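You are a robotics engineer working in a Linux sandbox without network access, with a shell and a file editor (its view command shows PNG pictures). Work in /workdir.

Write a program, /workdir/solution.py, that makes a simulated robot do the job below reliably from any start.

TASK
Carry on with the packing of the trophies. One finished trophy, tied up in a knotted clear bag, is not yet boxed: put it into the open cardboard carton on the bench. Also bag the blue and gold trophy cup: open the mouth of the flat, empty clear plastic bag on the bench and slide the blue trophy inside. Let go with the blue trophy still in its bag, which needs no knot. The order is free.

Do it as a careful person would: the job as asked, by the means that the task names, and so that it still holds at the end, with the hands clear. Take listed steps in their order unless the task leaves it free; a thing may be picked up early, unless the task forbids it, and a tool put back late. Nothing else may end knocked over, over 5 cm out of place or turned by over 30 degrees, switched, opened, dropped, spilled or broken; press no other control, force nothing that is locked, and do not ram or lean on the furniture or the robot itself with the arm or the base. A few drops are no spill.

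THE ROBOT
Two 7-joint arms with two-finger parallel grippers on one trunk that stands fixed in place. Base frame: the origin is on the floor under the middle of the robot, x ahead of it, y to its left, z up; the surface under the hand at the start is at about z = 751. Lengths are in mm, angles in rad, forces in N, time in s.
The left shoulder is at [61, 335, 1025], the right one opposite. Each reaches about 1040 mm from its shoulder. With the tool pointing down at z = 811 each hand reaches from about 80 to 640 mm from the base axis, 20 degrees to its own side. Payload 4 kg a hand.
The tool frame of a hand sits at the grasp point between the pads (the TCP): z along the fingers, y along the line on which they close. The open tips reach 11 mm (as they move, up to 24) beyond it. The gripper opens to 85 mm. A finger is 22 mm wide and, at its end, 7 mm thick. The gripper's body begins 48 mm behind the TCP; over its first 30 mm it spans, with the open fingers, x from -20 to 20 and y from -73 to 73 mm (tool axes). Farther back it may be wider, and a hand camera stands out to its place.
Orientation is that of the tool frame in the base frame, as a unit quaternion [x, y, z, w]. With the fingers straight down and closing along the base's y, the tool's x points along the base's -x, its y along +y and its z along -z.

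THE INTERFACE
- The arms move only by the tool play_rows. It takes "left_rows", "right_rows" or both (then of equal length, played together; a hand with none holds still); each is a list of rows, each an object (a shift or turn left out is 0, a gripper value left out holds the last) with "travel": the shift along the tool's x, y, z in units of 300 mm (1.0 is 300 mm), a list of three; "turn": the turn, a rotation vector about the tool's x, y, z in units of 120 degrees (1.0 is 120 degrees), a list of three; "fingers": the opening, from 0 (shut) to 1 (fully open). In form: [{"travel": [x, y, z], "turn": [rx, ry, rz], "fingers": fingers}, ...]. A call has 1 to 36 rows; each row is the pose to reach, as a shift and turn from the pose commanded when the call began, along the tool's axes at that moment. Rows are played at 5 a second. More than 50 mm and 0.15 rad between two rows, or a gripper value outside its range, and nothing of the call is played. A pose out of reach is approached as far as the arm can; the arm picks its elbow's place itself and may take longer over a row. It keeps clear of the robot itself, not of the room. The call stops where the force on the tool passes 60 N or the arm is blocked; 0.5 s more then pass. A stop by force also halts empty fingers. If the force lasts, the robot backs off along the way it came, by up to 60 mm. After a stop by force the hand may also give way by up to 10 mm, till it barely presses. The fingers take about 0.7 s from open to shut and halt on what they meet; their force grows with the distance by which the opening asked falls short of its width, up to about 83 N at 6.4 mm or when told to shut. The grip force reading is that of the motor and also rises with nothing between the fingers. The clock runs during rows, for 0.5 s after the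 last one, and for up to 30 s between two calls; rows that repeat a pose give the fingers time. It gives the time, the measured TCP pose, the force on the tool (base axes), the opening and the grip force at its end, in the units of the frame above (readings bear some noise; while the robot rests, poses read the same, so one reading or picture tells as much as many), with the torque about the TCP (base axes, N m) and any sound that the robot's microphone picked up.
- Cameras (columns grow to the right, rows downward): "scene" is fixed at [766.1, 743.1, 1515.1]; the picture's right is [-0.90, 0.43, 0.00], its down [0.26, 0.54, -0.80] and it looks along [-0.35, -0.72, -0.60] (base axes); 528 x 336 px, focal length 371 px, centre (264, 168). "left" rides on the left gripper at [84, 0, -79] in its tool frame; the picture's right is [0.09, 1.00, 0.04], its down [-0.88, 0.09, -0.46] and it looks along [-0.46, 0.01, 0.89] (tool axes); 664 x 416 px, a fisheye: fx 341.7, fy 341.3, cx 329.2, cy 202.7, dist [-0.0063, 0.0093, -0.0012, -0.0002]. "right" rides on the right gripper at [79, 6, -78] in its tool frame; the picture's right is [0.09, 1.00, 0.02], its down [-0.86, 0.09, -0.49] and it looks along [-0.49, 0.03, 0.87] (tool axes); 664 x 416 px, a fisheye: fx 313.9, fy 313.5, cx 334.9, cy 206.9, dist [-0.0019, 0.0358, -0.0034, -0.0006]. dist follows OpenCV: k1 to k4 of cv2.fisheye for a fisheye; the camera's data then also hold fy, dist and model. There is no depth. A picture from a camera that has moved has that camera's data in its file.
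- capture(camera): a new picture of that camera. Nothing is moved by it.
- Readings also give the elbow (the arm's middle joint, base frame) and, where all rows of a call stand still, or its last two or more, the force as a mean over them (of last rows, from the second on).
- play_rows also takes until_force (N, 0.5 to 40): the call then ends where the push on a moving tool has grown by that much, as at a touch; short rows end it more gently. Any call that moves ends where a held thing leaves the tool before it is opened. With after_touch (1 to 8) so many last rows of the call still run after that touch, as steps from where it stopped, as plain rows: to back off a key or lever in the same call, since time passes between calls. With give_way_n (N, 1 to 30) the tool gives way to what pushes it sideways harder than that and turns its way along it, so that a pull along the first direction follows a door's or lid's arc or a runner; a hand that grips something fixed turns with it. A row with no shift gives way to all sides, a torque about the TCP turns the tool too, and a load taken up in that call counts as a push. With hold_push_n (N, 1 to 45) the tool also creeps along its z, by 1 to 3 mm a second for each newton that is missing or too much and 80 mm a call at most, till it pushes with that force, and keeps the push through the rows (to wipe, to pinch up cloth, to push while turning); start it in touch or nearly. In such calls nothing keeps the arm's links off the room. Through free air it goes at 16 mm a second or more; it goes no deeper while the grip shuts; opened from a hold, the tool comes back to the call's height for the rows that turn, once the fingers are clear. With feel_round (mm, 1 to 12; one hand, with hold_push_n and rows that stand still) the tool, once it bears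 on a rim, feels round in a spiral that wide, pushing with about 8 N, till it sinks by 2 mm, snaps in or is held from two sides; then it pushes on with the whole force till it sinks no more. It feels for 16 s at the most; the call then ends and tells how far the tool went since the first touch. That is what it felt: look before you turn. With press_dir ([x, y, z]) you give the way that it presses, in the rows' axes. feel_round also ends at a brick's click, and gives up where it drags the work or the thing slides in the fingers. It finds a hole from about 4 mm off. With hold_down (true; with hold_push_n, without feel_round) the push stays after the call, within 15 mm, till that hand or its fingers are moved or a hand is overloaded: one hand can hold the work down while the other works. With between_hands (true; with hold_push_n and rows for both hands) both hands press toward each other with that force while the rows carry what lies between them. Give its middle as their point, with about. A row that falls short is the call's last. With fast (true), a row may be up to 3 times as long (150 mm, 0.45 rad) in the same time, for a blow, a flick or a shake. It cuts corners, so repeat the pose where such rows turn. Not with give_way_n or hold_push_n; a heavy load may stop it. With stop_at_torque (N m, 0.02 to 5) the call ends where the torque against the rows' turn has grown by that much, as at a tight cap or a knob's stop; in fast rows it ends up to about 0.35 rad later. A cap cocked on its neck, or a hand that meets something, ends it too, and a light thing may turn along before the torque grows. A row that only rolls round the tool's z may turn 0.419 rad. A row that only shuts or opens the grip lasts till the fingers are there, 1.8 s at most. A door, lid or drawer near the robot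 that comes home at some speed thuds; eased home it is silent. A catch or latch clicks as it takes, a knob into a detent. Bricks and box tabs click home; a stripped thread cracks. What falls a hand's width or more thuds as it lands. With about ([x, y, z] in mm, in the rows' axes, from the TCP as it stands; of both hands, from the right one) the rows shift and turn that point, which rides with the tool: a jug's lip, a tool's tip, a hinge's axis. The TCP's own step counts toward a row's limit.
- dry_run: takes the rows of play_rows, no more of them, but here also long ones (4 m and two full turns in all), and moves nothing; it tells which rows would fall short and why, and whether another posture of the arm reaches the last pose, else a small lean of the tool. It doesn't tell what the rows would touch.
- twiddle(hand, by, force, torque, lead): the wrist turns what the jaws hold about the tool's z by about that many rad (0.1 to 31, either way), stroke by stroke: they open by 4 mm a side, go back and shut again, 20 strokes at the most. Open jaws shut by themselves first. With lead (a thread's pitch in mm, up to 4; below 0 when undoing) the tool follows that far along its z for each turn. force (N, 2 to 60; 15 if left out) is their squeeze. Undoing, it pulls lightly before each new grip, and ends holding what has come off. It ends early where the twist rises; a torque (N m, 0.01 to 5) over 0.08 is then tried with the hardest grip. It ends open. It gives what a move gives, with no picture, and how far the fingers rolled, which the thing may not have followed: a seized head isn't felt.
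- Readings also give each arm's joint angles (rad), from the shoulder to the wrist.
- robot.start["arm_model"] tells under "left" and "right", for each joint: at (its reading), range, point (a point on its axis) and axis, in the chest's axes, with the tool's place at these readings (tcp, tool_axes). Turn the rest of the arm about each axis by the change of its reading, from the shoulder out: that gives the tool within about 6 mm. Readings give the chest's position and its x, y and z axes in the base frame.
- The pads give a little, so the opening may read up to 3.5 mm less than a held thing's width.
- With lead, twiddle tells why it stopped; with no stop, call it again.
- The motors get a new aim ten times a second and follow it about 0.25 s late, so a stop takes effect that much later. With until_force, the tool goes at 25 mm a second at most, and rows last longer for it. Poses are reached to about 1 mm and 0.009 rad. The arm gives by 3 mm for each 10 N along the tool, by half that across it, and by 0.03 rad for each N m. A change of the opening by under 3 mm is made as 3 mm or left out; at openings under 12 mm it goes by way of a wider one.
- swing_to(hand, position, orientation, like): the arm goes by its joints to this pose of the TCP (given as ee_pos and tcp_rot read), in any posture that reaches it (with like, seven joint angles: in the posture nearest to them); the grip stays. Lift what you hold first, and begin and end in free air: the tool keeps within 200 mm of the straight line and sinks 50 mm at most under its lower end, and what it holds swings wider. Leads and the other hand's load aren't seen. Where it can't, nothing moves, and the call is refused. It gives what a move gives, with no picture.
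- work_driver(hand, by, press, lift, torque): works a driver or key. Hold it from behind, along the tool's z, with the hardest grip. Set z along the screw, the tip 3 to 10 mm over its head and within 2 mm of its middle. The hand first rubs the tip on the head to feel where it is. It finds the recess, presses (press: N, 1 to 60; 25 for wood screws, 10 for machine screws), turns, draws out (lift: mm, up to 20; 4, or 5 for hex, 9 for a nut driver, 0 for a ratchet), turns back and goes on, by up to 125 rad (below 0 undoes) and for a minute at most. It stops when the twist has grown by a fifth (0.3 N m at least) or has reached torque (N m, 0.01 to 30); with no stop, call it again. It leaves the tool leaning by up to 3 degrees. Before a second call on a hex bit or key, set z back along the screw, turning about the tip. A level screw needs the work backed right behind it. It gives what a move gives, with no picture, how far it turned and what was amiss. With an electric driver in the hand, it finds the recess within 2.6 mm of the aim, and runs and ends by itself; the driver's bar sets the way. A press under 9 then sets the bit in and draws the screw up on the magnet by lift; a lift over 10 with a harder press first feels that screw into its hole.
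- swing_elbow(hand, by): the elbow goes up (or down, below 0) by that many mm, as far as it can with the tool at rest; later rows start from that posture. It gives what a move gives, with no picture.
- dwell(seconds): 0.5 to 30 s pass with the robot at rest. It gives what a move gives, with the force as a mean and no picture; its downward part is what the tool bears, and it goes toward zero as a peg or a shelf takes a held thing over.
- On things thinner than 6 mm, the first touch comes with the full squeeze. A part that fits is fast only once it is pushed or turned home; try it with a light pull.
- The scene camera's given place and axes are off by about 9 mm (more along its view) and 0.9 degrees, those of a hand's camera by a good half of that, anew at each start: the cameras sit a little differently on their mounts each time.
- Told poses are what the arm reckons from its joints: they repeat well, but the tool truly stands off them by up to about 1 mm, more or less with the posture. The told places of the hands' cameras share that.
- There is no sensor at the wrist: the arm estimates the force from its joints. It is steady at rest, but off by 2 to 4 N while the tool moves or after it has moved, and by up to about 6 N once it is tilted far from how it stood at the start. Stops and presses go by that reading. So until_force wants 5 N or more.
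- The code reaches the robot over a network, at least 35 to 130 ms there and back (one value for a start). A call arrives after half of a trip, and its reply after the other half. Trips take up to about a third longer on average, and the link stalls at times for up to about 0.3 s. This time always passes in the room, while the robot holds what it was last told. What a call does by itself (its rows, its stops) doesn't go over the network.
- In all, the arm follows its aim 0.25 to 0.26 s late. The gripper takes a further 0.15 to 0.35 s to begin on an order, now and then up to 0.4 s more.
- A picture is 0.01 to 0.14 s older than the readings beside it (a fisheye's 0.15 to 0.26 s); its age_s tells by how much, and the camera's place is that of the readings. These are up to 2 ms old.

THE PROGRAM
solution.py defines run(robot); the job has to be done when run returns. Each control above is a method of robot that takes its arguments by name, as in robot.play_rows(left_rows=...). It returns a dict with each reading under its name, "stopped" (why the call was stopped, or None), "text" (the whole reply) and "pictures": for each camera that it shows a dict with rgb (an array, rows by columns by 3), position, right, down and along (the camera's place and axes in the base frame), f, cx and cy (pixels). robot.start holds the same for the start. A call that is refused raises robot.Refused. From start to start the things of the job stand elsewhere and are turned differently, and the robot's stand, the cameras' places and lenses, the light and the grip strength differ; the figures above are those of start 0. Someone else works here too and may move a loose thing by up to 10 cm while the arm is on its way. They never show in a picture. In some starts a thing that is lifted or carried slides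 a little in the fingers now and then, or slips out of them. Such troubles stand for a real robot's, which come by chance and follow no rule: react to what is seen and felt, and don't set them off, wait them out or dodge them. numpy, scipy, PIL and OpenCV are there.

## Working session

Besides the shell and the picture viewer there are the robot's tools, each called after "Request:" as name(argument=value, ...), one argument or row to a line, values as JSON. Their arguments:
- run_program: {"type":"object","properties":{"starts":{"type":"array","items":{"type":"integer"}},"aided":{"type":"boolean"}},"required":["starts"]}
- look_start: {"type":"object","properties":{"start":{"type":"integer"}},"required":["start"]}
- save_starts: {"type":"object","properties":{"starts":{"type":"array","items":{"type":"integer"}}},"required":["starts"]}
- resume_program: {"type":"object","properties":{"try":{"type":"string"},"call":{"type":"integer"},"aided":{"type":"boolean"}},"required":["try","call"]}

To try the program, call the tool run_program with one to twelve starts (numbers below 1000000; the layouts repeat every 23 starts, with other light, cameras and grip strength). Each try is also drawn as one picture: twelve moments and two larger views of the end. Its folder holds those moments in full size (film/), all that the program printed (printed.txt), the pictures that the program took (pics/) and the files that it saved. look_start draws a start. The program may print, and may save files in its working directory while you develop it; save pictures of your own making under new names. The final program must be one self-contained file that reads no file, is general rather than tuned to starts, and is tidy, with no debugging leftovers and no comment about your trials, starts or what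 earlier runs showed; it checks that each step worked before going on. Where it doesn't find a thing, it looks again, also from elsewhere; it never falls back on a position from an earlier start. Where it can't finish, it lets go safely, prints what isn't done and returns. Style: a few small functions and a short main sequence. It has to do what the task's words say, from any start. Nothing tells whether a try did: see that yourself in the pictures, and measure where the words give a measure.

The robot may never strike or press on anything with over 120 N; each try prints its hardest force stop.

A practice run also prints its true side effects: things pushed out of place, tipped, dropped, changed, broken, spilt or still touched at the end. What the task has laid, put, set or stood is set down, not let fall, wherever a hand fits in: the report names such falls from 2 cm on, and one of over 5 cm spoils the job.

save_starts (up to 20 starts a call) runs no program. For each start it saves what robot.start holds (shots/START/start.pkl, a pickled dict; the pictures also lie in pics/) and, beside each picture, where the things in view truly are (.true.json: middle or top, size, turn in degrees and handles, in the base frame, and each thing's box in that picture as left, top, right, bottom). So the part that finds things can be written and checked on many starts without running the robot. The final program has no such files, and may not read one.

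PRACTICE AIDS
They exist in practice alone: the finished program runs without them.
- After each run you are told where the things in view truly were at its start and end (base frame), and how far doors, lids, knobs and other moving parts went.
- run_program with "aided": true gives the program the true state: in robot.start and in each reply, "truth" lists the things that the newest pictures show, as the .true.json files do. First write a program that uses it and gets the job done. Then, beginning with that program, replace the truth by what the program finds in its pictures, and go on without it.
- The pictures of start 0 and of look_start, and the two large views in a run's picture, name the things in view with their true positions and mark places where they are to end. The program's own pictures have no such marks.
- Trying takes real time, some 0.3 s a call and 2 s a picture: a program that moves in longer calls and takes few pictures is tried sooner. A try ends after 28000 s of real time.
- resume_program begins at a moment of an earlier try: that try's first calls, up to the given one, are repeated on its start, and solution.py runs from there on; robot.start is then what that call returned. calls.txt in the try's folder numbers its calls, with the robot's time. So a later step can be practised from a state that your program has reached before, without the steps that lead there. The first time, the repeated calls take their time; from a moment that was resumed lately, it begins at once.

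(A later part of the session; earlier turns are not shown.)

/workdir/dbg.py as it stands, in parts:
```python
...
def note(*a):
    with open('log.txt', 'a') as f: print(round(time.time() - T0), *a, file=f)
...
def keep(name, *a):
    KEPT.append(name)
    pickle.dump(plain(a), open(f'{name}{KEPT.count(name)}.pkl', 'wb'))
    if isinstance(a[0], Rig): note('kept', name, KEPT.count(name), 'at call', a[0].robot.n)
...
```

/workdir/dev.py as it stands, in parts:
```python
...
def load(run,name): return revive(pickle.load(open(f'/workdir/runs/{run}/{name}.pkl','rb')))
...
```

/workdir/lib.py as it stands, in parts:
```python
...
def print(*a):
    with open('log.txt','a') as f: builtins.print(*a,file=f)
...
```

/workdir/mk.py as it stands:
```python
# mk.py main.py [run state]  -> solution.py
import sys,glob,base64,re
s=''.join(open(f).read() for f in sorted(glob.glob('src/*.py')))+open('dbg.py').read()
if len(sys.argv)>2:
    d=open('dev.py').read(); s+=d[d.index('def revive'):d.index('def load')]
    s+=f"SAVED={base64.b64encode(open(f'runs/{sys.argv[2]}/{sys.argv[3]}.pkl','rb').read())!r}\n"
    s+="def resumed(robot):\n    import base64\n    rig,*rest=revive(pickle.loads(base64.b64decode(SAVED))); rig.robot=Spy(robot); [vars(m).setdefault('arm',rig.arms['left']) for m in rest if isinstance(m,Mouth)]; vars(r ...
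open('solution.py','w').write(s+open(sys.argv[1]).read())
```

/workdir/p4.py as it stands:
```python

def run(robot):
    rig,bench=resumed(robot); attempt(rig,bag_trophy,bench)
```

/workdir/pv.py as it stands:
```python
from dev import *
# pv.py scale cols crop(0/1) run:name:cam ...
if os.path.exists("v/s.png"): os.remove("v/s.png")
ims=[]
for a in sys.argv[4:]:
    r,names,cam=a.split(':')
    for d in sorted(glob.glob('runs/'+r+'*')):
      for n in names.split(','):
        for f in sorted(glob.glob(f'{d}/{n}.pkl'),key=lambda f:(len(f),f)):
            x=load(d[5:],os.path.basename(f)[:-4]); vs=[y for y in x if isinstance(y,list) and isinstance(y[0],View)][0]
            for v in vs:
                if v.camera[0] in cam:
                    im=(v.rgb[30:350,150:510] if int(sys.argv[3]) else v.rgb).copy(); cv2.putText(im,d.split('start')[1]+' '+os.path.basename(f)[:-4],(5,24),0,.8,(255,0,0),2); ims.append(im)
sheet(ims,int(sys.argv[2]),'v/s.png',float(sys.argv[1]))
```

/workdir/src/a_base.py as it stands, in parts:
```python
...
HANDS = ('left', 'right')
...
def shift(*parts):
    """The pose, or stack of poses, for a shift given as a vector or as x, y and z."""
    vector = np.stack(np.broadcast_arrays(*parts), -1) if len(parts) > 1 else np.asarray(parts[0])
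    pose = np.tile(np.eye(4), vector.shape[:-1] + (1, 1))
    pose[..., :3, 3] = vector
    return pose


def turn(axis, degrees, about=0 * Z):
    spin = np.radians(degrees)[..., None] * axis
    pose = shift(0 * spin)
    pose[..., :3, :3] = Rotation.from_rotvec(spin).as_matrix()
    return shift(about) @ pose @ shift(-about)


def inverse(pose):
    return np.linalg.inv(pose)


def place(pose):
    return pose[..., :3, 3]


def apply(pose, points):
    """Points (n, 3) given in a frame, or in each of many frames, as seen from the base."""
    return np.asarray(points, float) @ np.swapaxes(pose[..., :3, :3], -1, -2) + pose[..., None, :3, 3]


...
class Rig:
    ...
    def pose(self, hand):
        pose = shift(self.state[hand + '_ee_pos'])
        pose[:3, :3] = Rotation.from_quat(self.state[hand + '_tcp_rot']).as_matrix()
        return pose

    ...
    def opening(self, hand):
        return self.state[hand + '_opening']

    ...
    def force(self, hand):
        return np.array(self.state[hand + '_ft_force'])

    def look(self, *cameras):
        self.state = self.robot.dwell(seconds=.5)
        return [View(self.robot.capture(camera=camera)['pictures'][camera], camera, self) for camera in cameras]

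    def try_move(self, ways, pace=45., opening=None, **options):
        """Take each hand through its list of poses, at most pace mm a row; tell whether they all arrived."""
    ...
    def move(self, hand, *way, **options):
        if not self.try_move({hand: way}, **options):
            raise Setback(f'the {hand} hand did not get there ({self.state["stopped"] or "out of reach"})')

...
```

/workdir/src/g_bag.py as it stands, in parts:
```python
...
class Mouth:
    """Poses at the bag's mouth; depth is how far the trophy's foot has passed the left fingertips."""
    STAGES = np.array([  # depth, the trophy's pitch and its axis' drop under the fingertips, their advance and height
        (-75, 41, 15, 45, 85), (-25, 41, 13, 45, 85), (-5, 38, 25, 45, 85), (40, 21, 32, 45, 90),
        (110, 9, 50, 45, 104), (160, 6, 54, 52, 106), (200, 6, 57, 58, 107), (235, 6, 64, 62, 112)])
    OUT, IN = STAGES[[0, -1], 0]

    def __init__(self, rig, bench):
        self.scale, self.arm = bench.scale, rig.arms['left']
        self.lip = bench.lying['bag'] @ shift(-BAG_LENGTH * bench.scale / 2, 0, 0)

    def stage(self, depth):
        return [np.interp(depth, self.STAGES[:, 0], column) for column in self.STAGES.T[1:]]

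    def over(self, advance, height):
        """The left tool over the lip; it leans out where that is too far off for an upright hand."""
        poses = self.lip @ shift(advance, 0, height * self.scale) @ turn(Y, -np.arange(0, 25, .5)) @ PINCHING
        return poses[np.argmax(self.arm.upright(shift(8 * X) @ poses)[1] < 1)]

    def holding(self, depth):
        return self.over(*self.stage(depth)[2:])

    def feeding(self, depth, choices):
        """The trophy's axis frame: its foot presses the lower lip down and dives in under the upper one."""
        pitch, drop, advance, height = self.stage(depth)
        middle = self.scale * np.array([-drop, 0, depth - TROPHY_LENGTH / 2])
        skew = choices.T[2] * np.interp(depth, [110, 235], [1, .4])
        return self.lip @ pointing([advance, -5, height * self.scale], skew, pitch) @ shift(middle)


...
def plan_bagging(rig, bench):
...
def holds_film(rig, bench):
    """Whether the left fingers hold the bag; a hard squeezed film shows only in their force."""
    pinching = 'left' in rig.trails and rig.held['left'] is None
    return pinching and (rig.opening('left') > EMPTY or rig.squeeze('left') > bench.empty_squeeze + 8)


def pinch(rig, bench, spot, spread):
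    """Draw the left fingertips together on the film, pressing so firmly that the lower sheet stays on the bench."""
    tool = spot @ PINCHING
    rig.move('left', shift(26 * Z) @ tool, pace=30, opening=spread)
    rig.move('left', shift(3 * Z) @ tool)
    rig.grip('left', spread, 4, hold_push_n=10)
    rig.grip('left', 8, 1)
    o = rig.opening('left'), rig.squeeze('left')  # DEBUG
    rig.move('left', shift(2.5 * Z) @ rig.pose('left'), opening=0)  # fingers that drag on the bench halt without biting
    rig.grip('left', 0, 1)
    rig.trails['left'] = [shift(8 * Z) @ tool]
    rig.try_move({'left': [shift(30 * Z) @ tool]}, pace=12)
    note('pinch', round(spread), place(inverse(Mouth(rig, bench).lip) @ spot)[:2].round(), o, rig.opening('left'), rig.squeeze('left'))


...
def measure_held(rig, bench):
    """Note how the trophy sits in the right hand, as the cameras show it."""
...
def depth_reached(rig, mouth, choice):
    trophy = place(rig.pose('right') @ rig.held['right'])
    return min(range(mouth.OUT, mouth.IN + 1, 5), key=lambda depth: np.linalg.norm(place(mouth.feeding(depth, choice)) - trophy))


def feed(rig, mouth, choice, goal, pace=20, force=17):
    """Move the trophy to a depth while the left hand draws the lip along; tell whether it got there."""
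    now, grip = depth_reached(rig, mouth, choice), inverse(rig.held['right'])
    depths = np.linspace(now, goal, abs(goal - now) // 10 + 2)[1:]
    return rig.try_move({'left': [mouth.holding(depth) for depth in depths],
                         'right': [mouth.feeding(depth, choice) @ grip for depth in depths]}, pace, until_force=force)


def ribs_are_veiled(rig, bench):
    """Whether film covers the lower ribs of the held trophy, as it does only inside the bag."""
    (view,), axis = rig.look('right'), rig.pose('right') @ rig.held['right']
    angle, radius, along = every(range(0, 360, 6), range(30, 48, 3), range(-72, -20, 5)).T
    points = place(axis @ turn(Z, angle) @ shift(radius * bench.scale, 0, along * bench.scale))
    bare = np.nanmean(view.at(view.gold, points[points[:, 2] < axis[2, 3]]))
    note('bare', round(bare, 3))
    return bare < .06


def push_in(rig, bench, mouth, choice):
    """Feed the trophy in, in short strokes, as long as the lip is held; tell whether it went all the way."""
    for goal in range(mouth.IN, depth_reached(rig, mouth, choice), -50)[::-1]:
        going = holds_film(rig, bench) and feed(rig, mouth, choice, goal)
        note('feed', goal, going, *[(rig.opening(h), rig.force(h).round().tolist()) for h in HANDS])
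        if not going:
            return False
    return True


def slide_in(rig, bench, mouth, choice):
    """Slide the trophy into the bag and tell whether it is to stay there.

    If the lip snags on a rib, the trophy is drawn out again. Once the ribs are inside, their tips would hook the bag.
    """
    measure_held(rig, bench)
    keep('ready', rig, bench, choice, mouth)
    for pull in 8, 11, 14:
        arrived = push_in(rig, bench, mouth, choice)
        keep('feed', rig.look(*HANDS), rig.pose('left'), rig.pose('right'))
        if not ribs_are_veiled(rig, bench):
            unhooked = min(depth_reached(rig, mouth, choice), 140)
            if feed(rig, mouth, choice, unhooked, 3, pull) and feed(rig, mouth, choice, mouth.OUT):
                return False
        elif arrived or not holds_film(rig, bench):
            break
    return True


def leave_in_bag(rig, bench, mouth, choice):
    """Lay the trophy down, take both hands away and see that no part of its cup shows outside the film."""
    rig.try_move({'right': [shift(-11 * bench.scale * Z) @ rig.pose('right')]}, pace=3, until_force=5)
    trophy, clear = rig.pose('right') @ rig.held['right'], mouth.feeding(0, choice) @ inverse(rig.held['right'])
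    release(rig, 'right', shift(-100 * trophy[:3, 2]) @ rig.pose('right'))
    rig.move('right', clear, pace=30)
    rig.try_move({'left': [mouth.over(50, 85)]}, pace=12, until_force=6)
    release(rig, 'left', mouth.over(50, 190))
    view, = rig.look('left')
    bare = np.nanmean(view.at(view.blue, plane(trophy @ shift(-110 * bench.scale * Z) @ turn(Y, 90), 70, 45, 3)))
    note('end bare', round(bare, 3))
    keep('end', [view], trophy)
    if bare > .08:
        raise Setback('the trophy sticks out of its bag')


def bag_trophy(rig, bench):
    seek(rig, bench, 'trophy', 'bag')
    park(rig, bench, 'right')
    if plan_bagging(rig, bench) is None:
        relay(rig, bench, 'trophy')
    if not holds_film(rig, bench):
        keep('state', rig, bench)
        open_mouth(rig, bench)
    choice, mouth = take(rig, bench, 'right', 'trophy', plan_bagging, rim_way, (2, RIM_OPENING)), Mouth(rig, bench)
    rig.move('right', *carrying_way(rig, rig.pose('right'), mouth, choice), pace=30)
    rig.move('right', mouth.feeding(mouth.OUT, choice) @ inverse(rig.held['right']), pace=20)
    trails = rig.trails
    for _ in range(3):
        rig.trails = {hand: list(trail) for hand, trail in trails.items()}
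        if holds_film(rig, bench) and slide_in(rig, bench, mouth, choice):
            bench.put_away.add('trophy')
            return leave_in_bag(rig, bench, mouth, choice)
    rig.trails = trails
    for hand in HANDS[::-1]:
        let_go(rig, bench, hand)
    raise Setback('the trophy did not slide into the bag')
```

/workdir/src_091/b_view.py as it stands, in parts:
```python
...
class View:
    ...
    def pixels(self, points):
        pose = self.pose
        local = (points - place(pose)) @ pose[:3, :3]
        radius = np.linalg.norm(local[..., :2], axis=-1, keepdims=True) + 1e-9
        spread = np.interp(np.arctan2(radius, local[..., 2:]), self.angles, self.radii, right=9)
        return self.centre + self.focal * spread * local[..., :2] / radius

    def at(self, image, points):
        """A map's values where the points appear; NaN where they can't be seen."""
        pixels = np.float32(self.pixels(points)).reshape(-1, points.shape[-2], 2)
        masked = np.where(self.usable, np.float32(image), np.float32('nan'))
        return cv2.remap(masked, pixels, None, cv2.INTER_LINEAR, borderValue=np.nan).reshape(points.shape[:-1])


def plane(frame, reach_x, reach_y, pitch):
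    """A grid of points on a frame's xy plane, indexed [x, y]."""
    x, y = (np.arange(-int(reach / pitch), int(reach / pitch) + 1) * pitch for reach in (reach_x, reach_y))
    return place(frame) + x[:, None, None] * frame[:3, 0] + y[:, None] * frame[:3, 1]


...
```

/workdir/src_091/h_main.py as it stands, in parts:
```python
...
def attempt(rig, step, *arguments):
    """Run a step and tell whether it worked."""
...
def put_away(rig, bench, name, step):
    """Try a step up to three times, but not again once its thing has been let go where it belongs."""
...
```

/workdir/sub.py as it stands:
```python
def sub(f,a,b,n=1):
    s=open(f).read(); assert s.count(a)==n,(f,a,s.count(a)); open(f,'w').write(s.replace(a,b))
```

View /workdir/v/s.png

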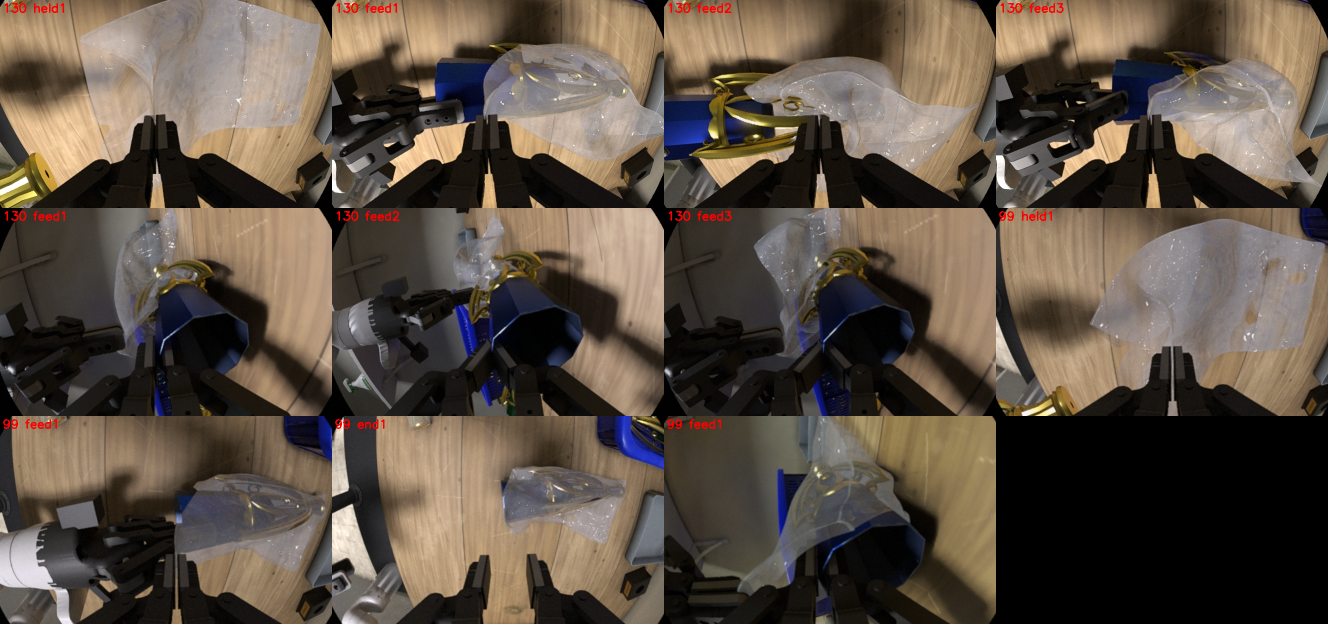

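```bash
cd /workdir && cat > t61.py <<'E'
import glob,re,sys,numpy as np
for f in sorted(sum((glob.glob(f'runs/{r}*/log.txt') for r in sys.argv[1:]),[])):
    L=open(f).read().split('\n'); 
    try: i=next(i for i,l in enumerate(L) if 'in hand' in l)
    except StopIteration: continue
    p=[l for l in L[:i] if ' pinch ' in l and 'firm' not in l]
    c=[l for l in L[:i] if 'choice' in l][-1]; c=re.findall(r'-?\d+',c.split('[')[1])[:3]
    F=[]
    for l in L[i:]:
        if ' feed ' in l:
            d=float(l.split()[2]); x=eval('['+l[l.index('('):].replace(') (','),(')+']'); F.append((d,round(np.linalg.norm(np.subtract(x[0][1],x[1][1]))/2),'False' in l))
            if 'False' in l or d>230: break
    b=[l.split()[-1] for l in L if 'bare' in l]
    print(f[5:8],f.split('start')[1][:-8].ljust(4),len(p),' '.join(p[-1].split()[2:]).split('(')[0][:14] if p else '',p[-1].split()[-2] if p else '',','.join(c),'F',*[f"{a[1]}{'!'*a[2]}" for a in F[-3:]],'b',*b[:3])
E
python t61.py 068 070 080 089 091 107 108
```

```text
068 24   1 40 [26. -6.] 0 0.8 1,-1,0 F 1 2 4 b
068 29   1 39 [25. -6.] 0 0.8 1,-2,0 F 3 5 3! b
068 33   1 40 [26. -4.] 1 1.4 1,-4,-0 F 0 5 2 b
068 34   1 38 [23. -6.] 1 1.2 1,-7,-3 F 3 6 5 b
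068 36   1 35 [22. -4.] 1 1.4 1,-23,-5 F 2 6 1 b
068 37   1 39 [23. -5.] 1 1.7 1,2,-9 F 3 1 4 b
068 38   1 39 [25. -6.] 0 0.7 1,0,-4 F 3 3 5 b
068 39   1 38 [26. -3.] 1 1.3 1,1,-0 F 1 1 6 b
070 23   1 35 [23. -2.] 1 1.6 1,-14,1 F 3 3 3! b
070 25   1 39 [25. -5.] 1 1.1 1,3,0 F 3 2 3 b
070 26   1 39 [25. -5.] 1 1.2 1,2,0 F 2 3 3 b
070 27   1 38 [24. -4.] 1 1.6 1,20,6 F 2 2 3 b
070 28   1 38 [24. -5.] 0 0.8 1,-2,-2 F 2 2 2 b
070 30   1 40 [25. -6.] 1 1.6 1,-23,-11 F 3 8 2 b
070 31   1 40 [26. -4.] 0 0.9 1,-4,-1 F 1 7 0 b
070 40   1 35 [22. -5.] 1 1.2 1,-7,-4 F 1 3 2 b
070 41   1 34 [23. -5.] 1 1.2 -1,-7,-0 F 2 2 1! b
070 42   1 40 [24. -6.] 1 1.3 1,-35,-8 F 2 2 2 b
070 43   1 35 [21. -4.] 1 1.5 1,-21,-4 F 3 4 3 b
070 44   1 40 [25. -5.] 1 1.3 1,-8,-2 F 1 2 1 b
080 101  1 35 [22. -5.]  1.5 -1,-20,0 F 2 1 13! b 0.0 0.001
080 102  1 40 [26. -4.]  0.9 1,1,-0 F 1 6 1 b 0.0 0.005
080 104  1 34 [22. -4.]  1.3 1,0,-0 F 1 4 1 b 0.0 0.004
080 106  2 43 [42. -8.]  1.7 1,-6,-5 F 1 9 6 b 0.0 0.005
080 110  1 35 [23. -5.]  1.3 -1,-7,0 F 2 4 1! b
080 111  1 40 [24. -6.]  0.9 1,-37,0 F 2 1 1 b 0.0 0.009
080 114  1 34 [21. -4.]  1.2 1,0,0 F 3 6 3 b 0.0 0.0
080 92   1 35 [22. -3.]  1.3 1,-14,-0 F 2 3 2! b 0.0 0.021
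080 96   1 38 [24. -6.]  1.5 1,29,11 F 1 6 5 b 0.0 0.001
080 99   1 40 [24. -5.]  0.4 1,-13,-5 F 2 1 3 b 0.0 0.006
089 116  1 40 [26. -4.]  1.5 1,-1,0 F 2 2 3 b 0.0 0.004
089 121  1 39 [26. -6.]  1.6 1,1,-0 F 3 5 4 b 0.0 0.008
089 125  1 40 [25. -4.]  0.8 1,2,0 F 2 2 2 b 0.0 0.018
089 127  1 34 [21. -5.]  0.7 1,0,0 F 1 4 4 b 0.002 0.003
089 129  1 39 [25. -5.]  0.8 1,-2,-1 F 2 1 5 b 0.0 0.04
089 130  2 43 [39. -3.]  1.5 1,0,0 F 0 8 6 b 0.0 0.002
089 133  1 35 [22. -4.]  1.5 -1,-5,-0 F 2 5 5 b 0.0 0.0
089 136  1 40 [26. -4.]  0.9 1,-2,0 F 2 2 2 b 0.0 0.014
091 129  1 39 [24. -5.]  0.8 1,-6,-1 F 1 2 3 b 0.0 0.04
091 25   2 43 [ 37. -10.] 1.5 1,17,3 F 3 10 5! b 0.217 0.207 0.212
091 32   1 35 [20. -4.]  1.5 1,-6,-0 F 1 6 7 b 0.0 0.008
107 130  1 46 [29. -4.]  1.2 1,0,0 F 1 1 2 b 0.001 0.004
108 106  1 46 [28. -4.]  1.3 1,-2,-1 F 1 6 3 b 0.0 0.0
108 127  1 40 [24. -4.]  1.1 1,-2,0 F 2 6 3 b 0.0 0.004
108 130  1 46 [31. -4.]  1.5 1,3,-0 F 1 1 1! b 0.252 0.197 0.162
108 24   1 46 [28. -6.]  0.8 1,6,-0 F 2 3 2 b 0.002 0.018
108 25   1 46 [28. -4.]  1.5 1,-0,-0 F 3 2 3 b 0.0 0.012
108 33   1 47 [28. -4.]  1.4 1,4,-0 F 0 1 5 b 0.0 0.005
108 42   1 46 [27. -6.]  0.6 1,-36,-1 F 0 2 0 b 0.0 0.002
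108 99   2 43 [47. -4.]  1.5 1,-1,7 F 3 15 14 b 0.0 0.006
```

```bash
cd /workdir && for d in runs/069* runs/07[1-9]* runs/08[1-8]* runs/090*; do [ -f $d/log.txt ] && grep -q 'feed' $d/log.txt && echo "${d:5} $(grep -h 'feed.*False\|feed 235\|bare\|SETB\|twist\|wig' $d/log.txt | cut -d' ' -f2-4 | tr '\n' ';' | cut -c1-170)"; done; grep -l "twist\|wiggle\|sway" e*.py; tail -n 12 e44.py e45.py | cut -c1-200
```

```text
079_start27 feed -25.0 False;
e.py
e13.py
e14.py
e17.py
e22.py
e23.py
e24.py
e37.py
e38.py
e39.py
exp.py
==> e44.py <==

def run(robot):
    rig,bench=resumed(robot)
    def p(t): print(t,rig.opening('left'),rig.state['left_finger_force'],round(rig.pose('left')[2,3]-bench.height,1),rig.force('left')[2],round(rig.state['time'],1),end='; ')
    p('start')
    rig.move('left',shift(4*Z)@rig.pose('left')); p('up')
    rig.grip('left',rig.opening('left')+3,1); p('open')
    rig.grip('left',0,1); p('shut')
    mouth=Mouth(rig,bench)
    rig.try_move({'left':[shift(30*Z)@rig.pose('left'),mouth.holding(-75)]},pace=12); p('lift')
    keep('mouth',rig.look('left'))

==> e45.py <==

def run(robot):
    rig,bench,choice,mouth=resumed(robot); grip=inverse(rig.held['right'])
    for depths in [[-75,-50],[-35],[-25],[-15],[-5,5],[20,40],[80,110,130]]:
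        ok=rig.try_move({'left': [mouth.holding(d) for d in depths],'right': [mouth.feeding(d, choice) @ grip for d in depths]}, pace=20, until_force=16)
        keep('feed',rig.look('left','right','scene'),rig.pose('left'),rig.pose('right'))
        print(round(depths[-1]),ok,rig.opening('left'),*[rig.force(h).round().astype(int).tolist() for h in HANDS],end='; ')
```

```bash
cd /workdir && cat > p2.py <<'E'

def run(robot):
    rig,bench,c,m=resumed(robot)
    for d in 60,100,135,155,170,180:
        ok=feed(rig,m,c,d,force=25); note(d,ok,rig.force('left'),rig.force('right')); keep('feed',rig.look(*HANDS,'scene'))
E
python mk.py p2.py 108_start130 ready1; grep -H "kept ready" runs/080_start110/log.txt runs/070_start{23,41}/log.txt runs/068_start29/log.txt; ls runs/070_start23/*.pkl runs/068_start29/*.pkl | tr '\n' ' '
```

```text
runs/080_start110/log.txt:524 kept ready 1 at call 96
runs/070_start23/log.txt:673 kept ready 1 at call 74
runs/070_start41/log.txt:511 kept ready 1 at call 68
runs/068_start29/log.txt:506 kept ready 1 at call 74
runs/068_start29/feed1.pkl runs/068_start29/feed2.pkl runs/068_start29/feed3.pkl runs/068_start29/feed4.pkl runs/068_start29/feed5.pkl runs/068_start29/feed6.pkl runs/068_start29/held1.pkl runs/068_start29/mouth1.pkl runs/068_start29/near_bag1.pkl runs/068_start29/near_trophy1.pkl runs/068_start29/ready1.pkl runs/068_start29/state1.pkl runs/068_start29/turning1.pkl runs/070_start23/feed1.pkl runs/070_start23/feed2.pkl runs/070_start23/feed3.pkl runs/070_start23/feed4.pkl runs/070_start23/feed5.pkl runs/070_start23/held1.pkl runs/070_start23/mouth1.pkl runs/070_start23/near_bag1.pkl runs/070_start23/near_trophy1.pkl runs/070_start23/ready1.pkl runs/070_start23/state1.pkl runs/070_start23/turning1.pkl 
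```

Request:
resume_program(
  try="108_start130",
  call=67,
  aided=true,
)

```text
start 130: the program ran to its end; ended at 175 s after 31 calls; force stops 0; side effects: bag was pushed out of place; stock cup is still touched; bag is still touched; picture: runs/109_start130/film.png
truly, at the start (base frame, mm): knotted trophy pack middle [388.0, 283.0, 873.0], turned 16.0 degrees; packing carton middle [817.0, -635.0, 927.0], turned 9.0 degrees; trophy cup middle [365.0, -287.0, 883.0], turned 66.0 degrees; clear plastic bag middle [702.0, -18.0, 849.0]
truly, at the end (base frame, mm): knotted trophy pack middle [388.0, 283.0, 873.0], turned 16.0 degrees; packing carton middle [817.0, -635.0, 927.0], turned 9.0 degrees; trophy cup middle [641.0, -13.0, 906.0], turned -47.0 degrees; clear plastic bag middle [700.0, -44.0, 904.0]; trophy cup middle [620.0, 309.0, 883.0], turned -85.0 degrees; trophy cup middle [898.0, 166.0, 892.0], turned 156.0 degrees
truly, parts that move: packing carton left flap turns from 0 (shut) to 125 (open) degrees: 125 at the start, 125 to 125 on the way, 125 at the end; packing carton rear flap turns from 0 (shut) to 110 (open) degrees: 96 at the start, 96 to 96 on the way, 96 at the end; packing carton near flap turns from 0 (shut) to 140 (open) degrees: 140 at the start, 140 to 140 on the way, 140 at the end
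```

```bash
cd /workdir && cat runs/109*/log.txt | cut -c1-100; python pv.py 0.7 6 1 '109:feed*:l' '109:feed*:r'
```

```text
375 60 True [ 1.1 -0.1 -0.2] [ 1.   0.1 -0.6]
397 100 True [-0.2  0.2  0.3] [0.7 1.3 0.5]
420 135 True [ 0.5 -1.1  0.4] [1.7 1.7 0. ]
446 155 True [ 1.5 -0.7  0.2] [-0.4  0.8 -0.1]
465 170 True [ 2.5 -1.9 -2.3] [-2.3  2.9  1.7]
482 180 True [ 4.3 -1.1 -5.9] [-2.9  2.   5. ]
```

View /workdir/v/s.png

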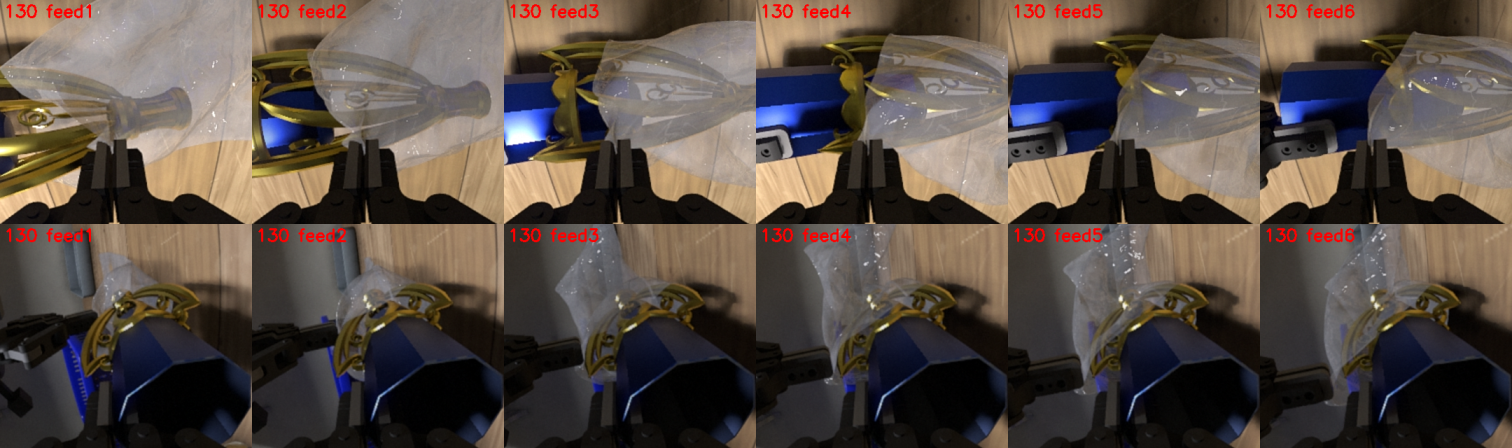

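```bash
cd /workdir && cat > p2.py <<'E'

def swayed(m,c,d,a):
    axis=m.feeding(d,c); h=m.holding(d); tip=place(h@shift(24*Z))
    return shift(apply(turn(axis[:3,2],a,place(axis)),[tip])[0]-tip)@h
def run(robot):
    rig,bench,c,m=resumed(robot); grip=inverse(rig.held['right']); s=1; out=[]
    if depth_reached(rig,m,c)<120: feed(rig,m,c,125)
    for d in range(depth_reached(rig,m,c)+5,236,5):
        s=-s; a=s*np.interp(d,[200,225],[22,0])
        ok=rig.try_move({'left':[swayed(m,c,d,a)],'right':[m.feeding(d,c)@grip]},20,until_force=17)
        out.append(f"{d}:{np.linalg.norm(rig.force('left')-rig.force('right'))/2:.0f}{'' if ok else '!'}")
        if d in (160,180,200,235): keep('feed',rig.look(*HANDS))
        if ''.join(out).count('!')>3: break
    note(*out)
    if ribs_are_veiled(rig,bench): attempt(rig,leave_in_bag,bench,m,c)
E
python mk.py p2.py 108_start130 ready1
```

```text
(no output)
```

Request:
resume_program(
  try="108_start130",
  call=69,
  aided=true,
)

```text
start 130: the program ran to its end; ended at 224 s after 44 calls; force stops 0; side effects: none; picture: runs/110_start130/film.png
truly, at the start (base frame, mm): knotted trophy pack middle [388.0, 283.0, 873.0], turned 16.0 degrees; packing carton middle [817.0, -635.0, 927.0], turned 9.0 degrees; trophy cup middle [365.0, -287.0, 883.0], turned 66.0 degrees; clear plastic bag middle [702.0, -18.0, 849.0]
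truly, at the end (base frame, mm): knotted trophy pack middle [388.0, 283.0, 873.0], turned 16.0 degrees; packing carton middle [817.0, -635.0, 927.0], turned 9.0 degrees; trophy cup middle [703.0, -18.0, 883.0], turned -15.0 degrees; clear plastic bag middle [680.0, -30.0, 880.0]; trophy cup middle [620.0, 309.0, 883.0], turned -85.0 degrees; trophy cup middle [898.0, 166.0, 892.0], turned 156.0 degrees
```

```bash
cd /workdir && cat runs/110*/log.txt | cut -c1-200; python pv.py 0.7 5 1 '110:feed*,end*:l' '110:feed*:r'
```

```text
417 140:2 145:1 150:1 155:1 160:2 165:1 170:1 175:1 180:1 185:1 190:1 195:1 200:1 205:1 210:1 215:1 220:1 225:1 230:1 235:1
429 bare 0.0
521 end bare 0.008
```

View /workdir/v/s.png

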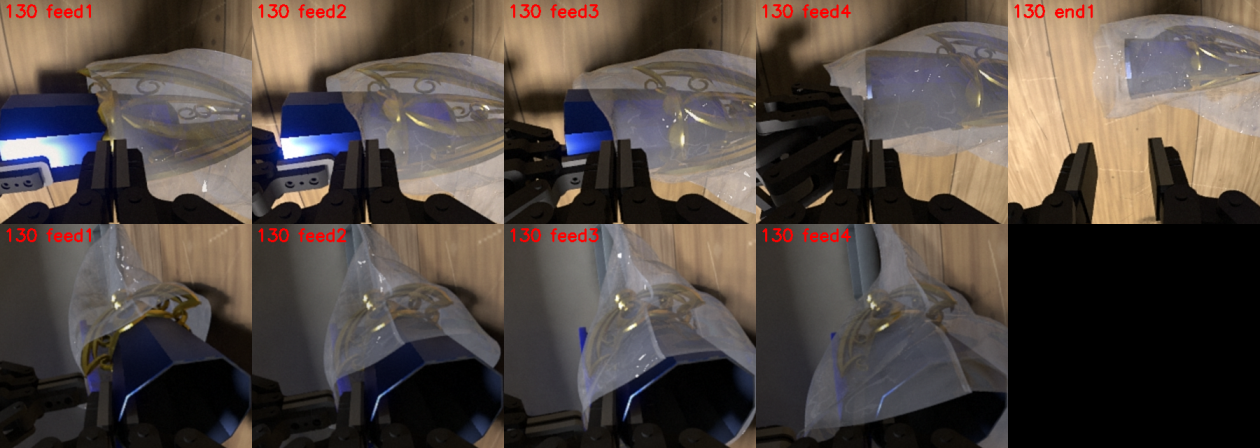

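```bash
cd /workdir && python - <<'E'
from sub import sub
f='src/g_bag.py'
s=open(f).read()
sub(f,"""        (110, 9, 50, 45, 104), (160, 6, 54, 52, 106), (200, 6, 57, 58, 107), (235, 6, 64, 62, 112)])
    OUT, IN = STAGES[[0, -1], 0]
""","""        (110, 9, 50, 50, 104), (160, 6, 54, 62, 106), (200, 6, 57, 70, 107), (235, 6, 64, 76, 112)])
    OUT, IN, STEP = *STAGES[[0, -1], 0], 5
""")
sub(f,"""    def over(self, advance, height):""","""    def over(self, advance, height, aside=0):""")
sub(f,"shift(advance, 0, height * self.scale) @ turn(Y, -np","shift(advance, aside, height * self.scale) @ turn(Y, -np")
sub(f,"""        return self.over(*self.stage(depth)[2:])
""","""        \"\"\"The left tool; it sways from side to side at each step, which walks the lip over the trophy's ribs.\"\"\"
        sway = self.scale * np.interp(depth, [80, 110, 200, 225], [0, 20, 20, 0]) * np.cos(np.pi * depth / self.STEP)
        advance, height = self.stage(depth)[2:]
        return self.over(advance, height - abs(sway) / 6, sway)
""")
sub(f,"range(mouth.OUT, mouth.IN + 1, 5), key","range(mouth.OUT, mouth.IN + 1, mouth.STEP),\n               key")
sub(f,s[s.index("def feed(rig"):s.index("def ribs_are")],'''def feed(rig, mouth, choice, by, force=17):
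    """Move the trophy in or out while the left hand draws the lip along; tell whether it went freely."""
    now, grip = depth_reached(rig, mouth, choice), inverse(rig.held['right'])
    goal = np.clip(now + by, mouth.OUT, mouth.IN)
    depths = np.linspace(now, goal, abs(goal - now) // mouth.STEP + 1)
    return rig.try_move({'left': [mouth.holding(depth) for depth in depths],
                         'right': [mouth.feeding(depth, choice) @ grip for depth in depths]}, pace=25, until_force=force)


''')
sub(f,s[s.index("def push_in("):s.index("def leave_in_bag")],'''def slide_in(rig, bench, mouth, choice):
    """Slide the trophy in by short strokes, easing off where the lip snags; tell whether it is to stay there.

    A trophy that has missed the mouth is drawn out again, unless its ribs have hooked the film.
    """
    measure_held(rig, bench)
    keep('ready', rig, bench, choice, mouth)
    for _ in range(10):
        if depth_reached(rig, mouth, choice) == mouth.IN or not holds_film(rig, bench):
            break
        if not feed(rig, mouth, choice, 55):
            note('feed False')
            feed(rig, mouth, choice, -20, force=8)
        note('feed', depth_reached(rig, mouth, choice), *[(rig.opening(h), rig.force(h).round().tolist()) for h in HANDS])
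    keep('feed', rig.look(*HANDS), rig.pose('left'), rig.pose('right'))
    drawn_out = (feed(rig, mouth, choice, mouth.OUT - mouth.IN, pull) for pull in (8, 11, 14))
    return ribs_are_veiled(rig, bench) or not any(drawn_out)


''')
sub(f,s[s.index("    trails = rig.trails\n"):s.index("    rig.trails = trails\n")],'''    trails = {hand: list(trail) for hand, trail in rig.trails.items()}
    if slide_in(rig, bench, mouth, choice):
        bench.put_away.add('trophy')
        return leave_in_bag(rig, bench, mouth, choice)
''')
sub(f,"mouth.over(50, 85)","mouth.over(66, 85)")
sub(f,"mouth.over(50, 190)","mouth.over(66, 190)")
sub(f,"""    rig.move('left', shift(2.5 * Z) @ rig.pose('left'), opening=0)  # fingers that drag on the bench halt without biting
    rig.grip('left', 0, 1)
""","""    rig.grip('left', 0, 1)  # the fingers bite hard only from a narrow gap
""")
E
cat > t62.py <<'E'
from dev import *
for f in sorted(glob.glob('runs/0[89]*/end1.pkl')+glob.glob('runs/1*/end1.pkl')):
    d=f.split('/')[1]; (v,),T=load(d,'end1'); k=(T[2,3]-30)/756
    cup=plane(T@shift(-85*k*Z)@turn(Y,90),18,16,3)
    print(d[:3]+d[9:],*[round(float(np.nanmean(v.at(m,cup))),2) for m in (v.blueness+v.greenness,v.blue)],end=' | ')
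E
python t62.py; awk '$1>34 && $1<50 {printf "%s %s %s| ", $1,$2,substr($4,1,4)}' runs/108_start99/calls.txt; cat > p2.py <<'E'

def run(robot):
    rig,bench,c,m=resumed(robot)
    if slide_in(rig,bench,m,c): attempt(rig,leave_in_bag,bench,m,c)
E
python mk.py p2.py 080_start110 ready1
```

```text
080101 0.51 0.0 | 080102 0.54 0.0 | 080104 0.44 0.0 | 080106 0.49 0.0 | 080111 0.5 0.0 | 080114 0.5 0.0 | 08092 0.49 0.0 | 08096 0.47 0.0 | 08099 0.48 0.0 | 089116 0.5 0.0 | 089121 0.55 0.01 | 089125 0.54 0.01 | 089127 0.52 0.0 | 089129 0.59 0.05 | 089130 0.49 0.0 | 089133 0.51 0.0 | 089136 0.58 0.03 | 091129 0.61 0.11 | 09132 0.57 0.02 | 107130 0.5 0.0 | 108106 0.48 0.0 | 108127 0.51 0.0 | 108130 0.42 0.0 | 10824 0.6 0.05 | 10825 0.54 0.03 | 10833 0.51 0.0 | 10842 0.46 0.0 | 10899 0.46 0.0 | 110130 0.51 0.0 | 35 90.1 play| 36 91.3 play| 37 93.4 play| 38 94.5 dwel| 39 94.5 capt| 40 95.4 play| 41 97.2 play| 42 98.2 swin| 43 99.3 dwel| 44 99.4 capt| 45 101.4 play| 46 102.2 play| 47 103.6 play| 48 105.4 play| 49 106.7 play| 
```

Request:
resume_program(
  try="080_start110",
  call=96,
  aided=true,
)

```text
start 110: the program ran to its end; ended at 277 s after 26 calls; force stops 0; side effects: none; picture: runs/111_start110/film.png
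truly, at the start (base frame, mm): knotted trophy pack middle [398.0, 201.0, 764.0], turned 14.0 degrees; packing carton middle [626.0, -323.0, 811.0], turned -8.0 degrees; trophy cup middle [399.0, -290.0, 773.0], turned 104.0 degrees; clear plastic bag middle [664.0, -54.0, 743.0]; packing carton left flap middle [444.0, -296.0, 941.0], turned to 125.1 degrees (shut 0.0, open 125.0); packing carton rear flap middle [647.0, -178.0, 957.0], turned to 96.0 degrees (shut 0.0, open 110.0); packing carton near flap middle [598.0, -513.0, 932.0], turned to 140.3 degrees (shut 0.0, open 140.0); trophy lid middle [519.0, -242.0, 783.0], turned 0.0 degrees; trophy lid middle [501.0, -368.0, 783.0], turned 4.0 degrees; bagged trophy middle [633.0, -259.0, 777.0]; bagged trophy middle [614.0, -385.0, 777.0]; packing carton right flap middle [784.0, -346.0, 951.0], turned to 104.0 degrees (shut 0.0, open 110.0); trophy cup middle [635.0, -259.0, 779.0], turned 0.0 degrees; trophy cup middle [617.0, -385.0, 779.0], turned 4.0 degrees; trophy cup middle [594.0, 234.0, 773.0], turned -86.0 degrees
truly, at the end (base frame, mm): packing carton middle [626.0, -323.0, 811.0], turned -8.0 degrees; trophy cup middle [679.0, -61.0, 773.0], turned -16.0 degrees; clear plastic bag middle [666.0, -66.0, 771.0]; packing carton rear flap middle [647.0, -178.0, 957.0], turned to 96.0 degrees (shut 0.0, open 110.0); packing carton left flap middle [444.0, -296.0, 941.0], turned to 125.2 degrees (shut 0.0, open 125.0); trophy cup middle [594.0, 234.0, 773.0], turned -86.0 degrees; trophy cup middle [837.0, 106.0, 781.0], turned 156.0 degrees; packing carton right flap middle [784.0, -346.0, 951.0], turned to 104.1 degrees (shut 0.0, open 110.0); weighing tray middle [923.0, -124.0, 760.0],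 turned -5.0 degrees; shallow crate middle [851.0, 221.0, 793.0], turned -5.0 degrees; trophy cup middle [853.0, 221.0, 780.0], turned -15.0 degrees; trophy base middle [868.0, -295.0, 763.0], turned -123.0 degrees; trophy lid middle [954.0, 96.0, 785.0], turned 156.0 degrees
truly, parts that move: packing carton left flap turns from 0 (shut) to 125 (open) degrees: 125.1 at the start, 125.1 to 125.2 on the way, 125.2 at the end; packing carton rear flap turns from 0 (shut) to 110 (open) degrees: 96 at the start, 96 to 96 on the way, 96 at the end; packing carton near flap turns from 0 (shut) to 140 (open) degrees: 140.3 at the start, 140.3 to 140.4 on the way, 140.4 at the end; packing carton right flap turns from 0 (shut) to 110 (open) degrees: 104 at the start, 104 to 104.1 on the way, 104.1 at the end
```

```bash
cd /workdir && cat runs/111*/log.txt | cut -c1-150
```

```text
424 in hand [ 1.   0.2  0.2 -0.1 -0.2] 0.3 foot [[0. 1. 0.]]
424 kept ready 1 at call 3
438 feed -20 (1.3, [-0.0, -0.0, -2.0]) (6.1, [-0.0, -1.0, -1.0])
458 feed 35 (1.3, [1.0, -1.0, -2.0]) (6.1, [2.0, -2.0, -2.0])
476 feed 90 (1.3, [1.0, -1.0, -2.0]) (6.1, [-0.0, -3.0, -3.0])
616 feed 145 (1.3, [-0.0, 0.0, -2.0]) (6.1, [1.0, -2.0, -3.0])
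755 feed 200 (1.3, [-1.0, -1.0, -3.0]) (6.1, [2.0, -3.0, -3.0])
789 feed 235 (1.3, [4.0, -1.0, -1.0]) (6.1, [-4.0, -1.0, -1.0])
808 bare 0.0
820 STOP call 17 play_rows row 4 (right hand): the force on the tool changed by as much as  [1.7, -1.3, -1.7] [-0.3, -0.7, 0.0]
887 end bare 0.0
```

```bash
cd /workdir && cat > t62.py <<'E'
from dev import *
for f in sorted(glob.glob('runs/0[89]*/end1.pkl')+glob.glob('runs/1*/end1.pkl')):
    d=f.split('/')[1]; (v,),T=load(d,'end1'); k=(T[2,3]-30)/756
    print(d[:3]+d[9:],round(9*np.nansum(v.at(v.blue,plane(T@shift(-190*k*Z)@turn(Y,90),150,60,3)))),end=' | ')
E
python t62.py; python pv.py 0.5 4 0 '108_start130:end*:l' '091_start129:end*:l' '111:end*,feed*:l'; awk '$1>26 && $1<36 {printf "%s %s %s| ", $1,$2,substr($4,1,4)}' runs/108_start99/calls.txt
```

```text
080101 12 | 080102 67 | 080104 57 | 080106 60 | 080111 127 | 080114 2 | 08092 265 | 08096 8 | 08099 75 | 089116 37 | 089121 109 | 089125 217 | 089127 42 | 089129 483 | 089130 24 | 089133 4 | 089136 183 | 091129 526 | 09132 107 | 107130 55 | 108106 4 | 108127 52 | 108130 0 | 10824 238 | 10825 167 | 10833 60 | 10842 27 | 10899 86 | 110130 107 | 111110 1 | 27 80.6 swin| 28 81.7 dwel| 29 81.8 capt| 30 83.5 play| 31 84.2 play| 32 85.6 play| 33 88.0 play| 34 89.3 play| 35 90.1 play| 
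```

View /workdir/v/s.png

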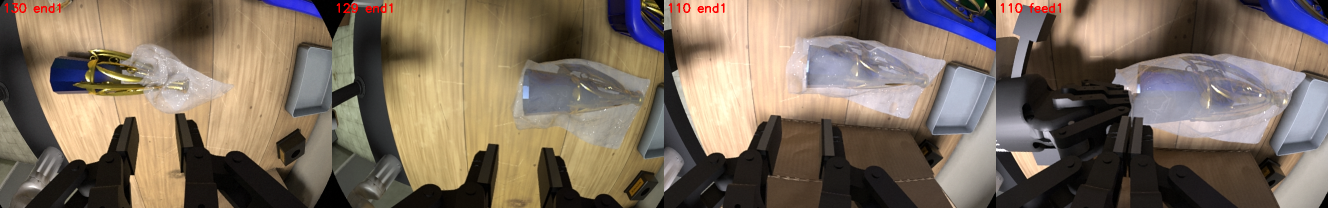

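```bash
cd /workdir && cat > t63.py <<'E'
from dev import *
(v,),T=load('108_start130','end1'); k=1.12
print(T.round(2)); P=plane(T@shift(-190*k*Z)@turn(Y,90),150,60,3); print(v.pixels(P[::50,::20]).round().tolist(), v.blue[150:160,120:125].mean(), v.usable[150:160,120:125].mean(), v.rgb[155,122])
E
python t63.py; tail -5 runs/108_start130/printed.txt
```

```text
[[  0.48  -0.06   0.88 460.84]
 [ -0.04  -1.    -0.05  -0.62]
 [  0.88  -0.01  -0.48 946.17]
 [  0.     0.     0.     1.  ]]
[[[69.0, 120.0], [95.0, 196.0], [124.0, 260.0]], [[-82.0, 191.0], [-49.0, 256.0], [-12.0, 311.0]], [[-167.0, 248.0], [-135.0, 301.0], [-100.0, 346.0]]] 1.0 1.0 [12 27 88]
```

```bash
cd /workdir && python - <<'E'
from sub import sub
f='src/g_bag.py'
sub(f,"""    drawn_out = (feed(rig, mouth, choice, mouth.OUT - mouth.IN, pull) for pull in (8, 11, 14))
    return ribs_are_veiled(rig, bench) or not any(drawn_out)
""","""    if not ribs_are_veiled(rig, bench):
        if any(feed(rig, mouth, choice, mouth.OUT - mouth.IN, pull) for pull in (8, 11, 14)):
            return False
        feed(rig, mouth, choice, mouth.IN - mouth.OUT)
    return True
""")
sub(f,"""    bare = np.nanmean(view.at(view.blue, plane(trophy @ shift(-110 * bench.scale * Z) @ turn(Y, 90), 70, 45, 3)))
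""","""    bare = np.nanmean(view.at(view.blue, plane(mouth.lip @ shift(20, 0, 40), 130, 60, 3)))
""")
sub(f,"bare > .08","bare > .035")
E
python mk.py p4.py 108_start99 state1
cat > t64.py <<'E'
from dev import *
import dev, multiprocessing as mp
def one(d):
    out=[]; dev.note=lambda *a: out.append(a)
    rig,bench=load(d,'state1'); c=dev.plan_bagging(rig,bench); g=out[-1][2]
    return f"{int(d[9:])%23}:{g.min():.0f}@{g.argmin()-len(g)}"
D={int(f.split('/')[1][9:])%23:f.split('/')[1] for f in sorted(glob.glob('runs/0[6-9]*/state1.pkl')+glob.glob('runs/108*/state1.pkl')) if f[5:8]>='068'}
with mp.Pool(4) as p: print(p.map(one,[D[k] for k in sorted(D)]))
E
OMP_NUM_THREADS=1 python t64.py
```

```text
['0:30@-46', '1:30@-46', '2:30@-44', '3:30@-46', '4:24@-22', '5:30@-48', '6:30@-45', '7:15@-22', '8:30@-45', '9:28@-34', '10:30@-43', '11:30@-44', '12:30@-40', '13:30@-44', '14:29@-27', '15:30@-49', '16:30@-47', '17:30@-46', '18:19@-36', '19:19@-40', '20:30@-43', '21:30@-47', '22:30@-44']
```

Request:
resume_program(
  try="108_start99",
  call=27,
  aided=true,
)

```text
start 99: the program ran to its end; ended at 255 s after 60 calls; force stops 0; side effects: none; picture: runs/112_start99/film.png
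truly, at the start (base frame, mm): knotted trophy pack middle [311.0, 292.0, 880.0], turned 17.0 degrees; packing carton middle [579.0, -645.0, 934.0], turned -88.0 degrees; trophy cup middle [321.0, -282.0, 890.0], turned 69.0 degrees; clear plastic bag middle [650.0, 2.0, 856.0]; packing carton left flap middle [572.0, -436.0, 1082.0], turned to 125.1 degrees (shut 0.0, open 125.0); packing carton near flap middle [359.0, -653.0, 1073.0], turned to 140.2 degrees (shut 0.0, open 140.0)
truly, at the end (base frame, mm): knotted trophy pack middle [311.0, 292.0, 880.0], turned 17.0 degrees; packing carton middle [579.0, -645.0, 934.0], turned -88.0 degrees; trophy cup middle [656.0, -5.0, 890.0], turned 6.0 degrees; clear plastic bag middle [645.0, -10.0, 885.0]; trophy cup middle [554.0, 328.0, 890.0], turned -83.0 degrees; trophy cup middle [840.0, 195.0, 899.0], turned 159.0 degrees; packing carton left flap middle [572.0, -436.0, 1082.0], turned to 125.1 degrees (shut 0.0, open 125.0)
truly, parts that move: packing carton left flap turns from 0 (shut) to 125 (open) degrees: 125.1 at the start, 125.1 to 125.1 on the way, 125.1 at the end; packing carton near flap turns from 0 (shut) to 140 (open) degrees: 140.2 at the start, 140.2 to 140.2 on the way, 140.2 at the end; packing carton rear flap turns from 0 (shut) to 110 (open) degrees: 96 at the start, 96 to 96 on the way, 96 at the end; packing carton right flap turns from 0 (shut) to 110 (open) degrees: 104 at the start, 104 to 104 on the way, 104 at the end
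```

```bash
cd /workdir && grep "pinch\|bare\|SET\|feed" runs/112*/log.txt
```

```text
145 pinch 47 [29. -4.] (8.0, 5.2) 1.5 47.3
372 feed -20 (1.5, [0.0, 0.0, 0.0]) (3.2, [-1.0, 0.0, 1.0])
394 feed 35 (1.5, [0.0, -0.0, -1.0]) (3.2, [-1.0, -1.0, 0.0])
416 feed 90 (1.5, [0.0, -1.0, -2.0]) (3.2, [-2.0, 2.0, 0.0])
516 feed 145 (1.5, [0.0, 1.0, -1.0]) (3.2, [-3.0, -1.0, -1.0])
634 feed 200 (1.5, [-2.0, -1.0, -2.0]) (3.2, [-2.0, -1.0, 1.0])
667 feed 235 (1.5, [1.0, -1.0, -2.0]) (3.2, [-3.0, 0.0, 1.0])
686 bare 0.0
766 end bare 0.001
```

```bash
cd /workdir && for d in runs/08[7-9]* runs/09[01]*; do echo "${d:5:3}_${d:14} k$(grep -m1 ' carton 0' $d/log.txt | awk '{print $NF}') $(grep -h ' held [1-9][0-9]\| laid ' $d/log.txt | awk '{ if ($2=="held") printf "h%s/%d ",$3,$4; else printf "L%s(%s) ",$3,$NF}')"; done
```

```text
087_104 k0.972 
087_106 k1.121 
087_44 k1.133 
087_96 k1.093 
088_102 k1.137 h56.4/43 L26(55.9) h59.7/41 L71(49.1) L70(49.1) 
088_104 k0.973 h48.0/86 L40(45.1) 
088_106 k1.123 h56.7/77 L44(56.7) 
088_44 k1.132 h61.6/19 L48(60.1) 
088_96 k1.095 h56.0/30 L25(56.0) h56.5/30 L47(55.2) 
089_116 k1.13 h56.3/38 L25(55.7) h59.2/36 L51(58.3) 
089_121 k1.108 h57.9/78 L26(57.3) h56.0/75 L45(54.1) 
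089_125 k1.135 h61.6/23 L26(60.8) h61.9/22 L45(61.6) 
089_127 k0.975 h50.3/85 L44(50.3) 
089_129 k1.121 h58.8/57 h58.4/57 L25(57.6) h57.6/58 h55.2/58 
089_130 k1.126 h56.8/64 L68(56.8) 
089_133 k0.988 h51.3/45 L54(47.3) 
089_136 k1.137 h54.8/41 L26(54.8) h56.1/41 L49(55.7) 
090_129 k 
091_129 k1.122 h54.0/58 L75(45.6) 
091_25 k1.126 h55.7/55 L26(55.7) h59.3/57 L34(58.7) 
091_32 k0.989 h52.4/38 L57(50.8) h27.2/40 L27(26.9) grep: runs/090_start129/log.txt: No such file or directory
grep: runs/090_start129/log.txt: No such file or directory
```

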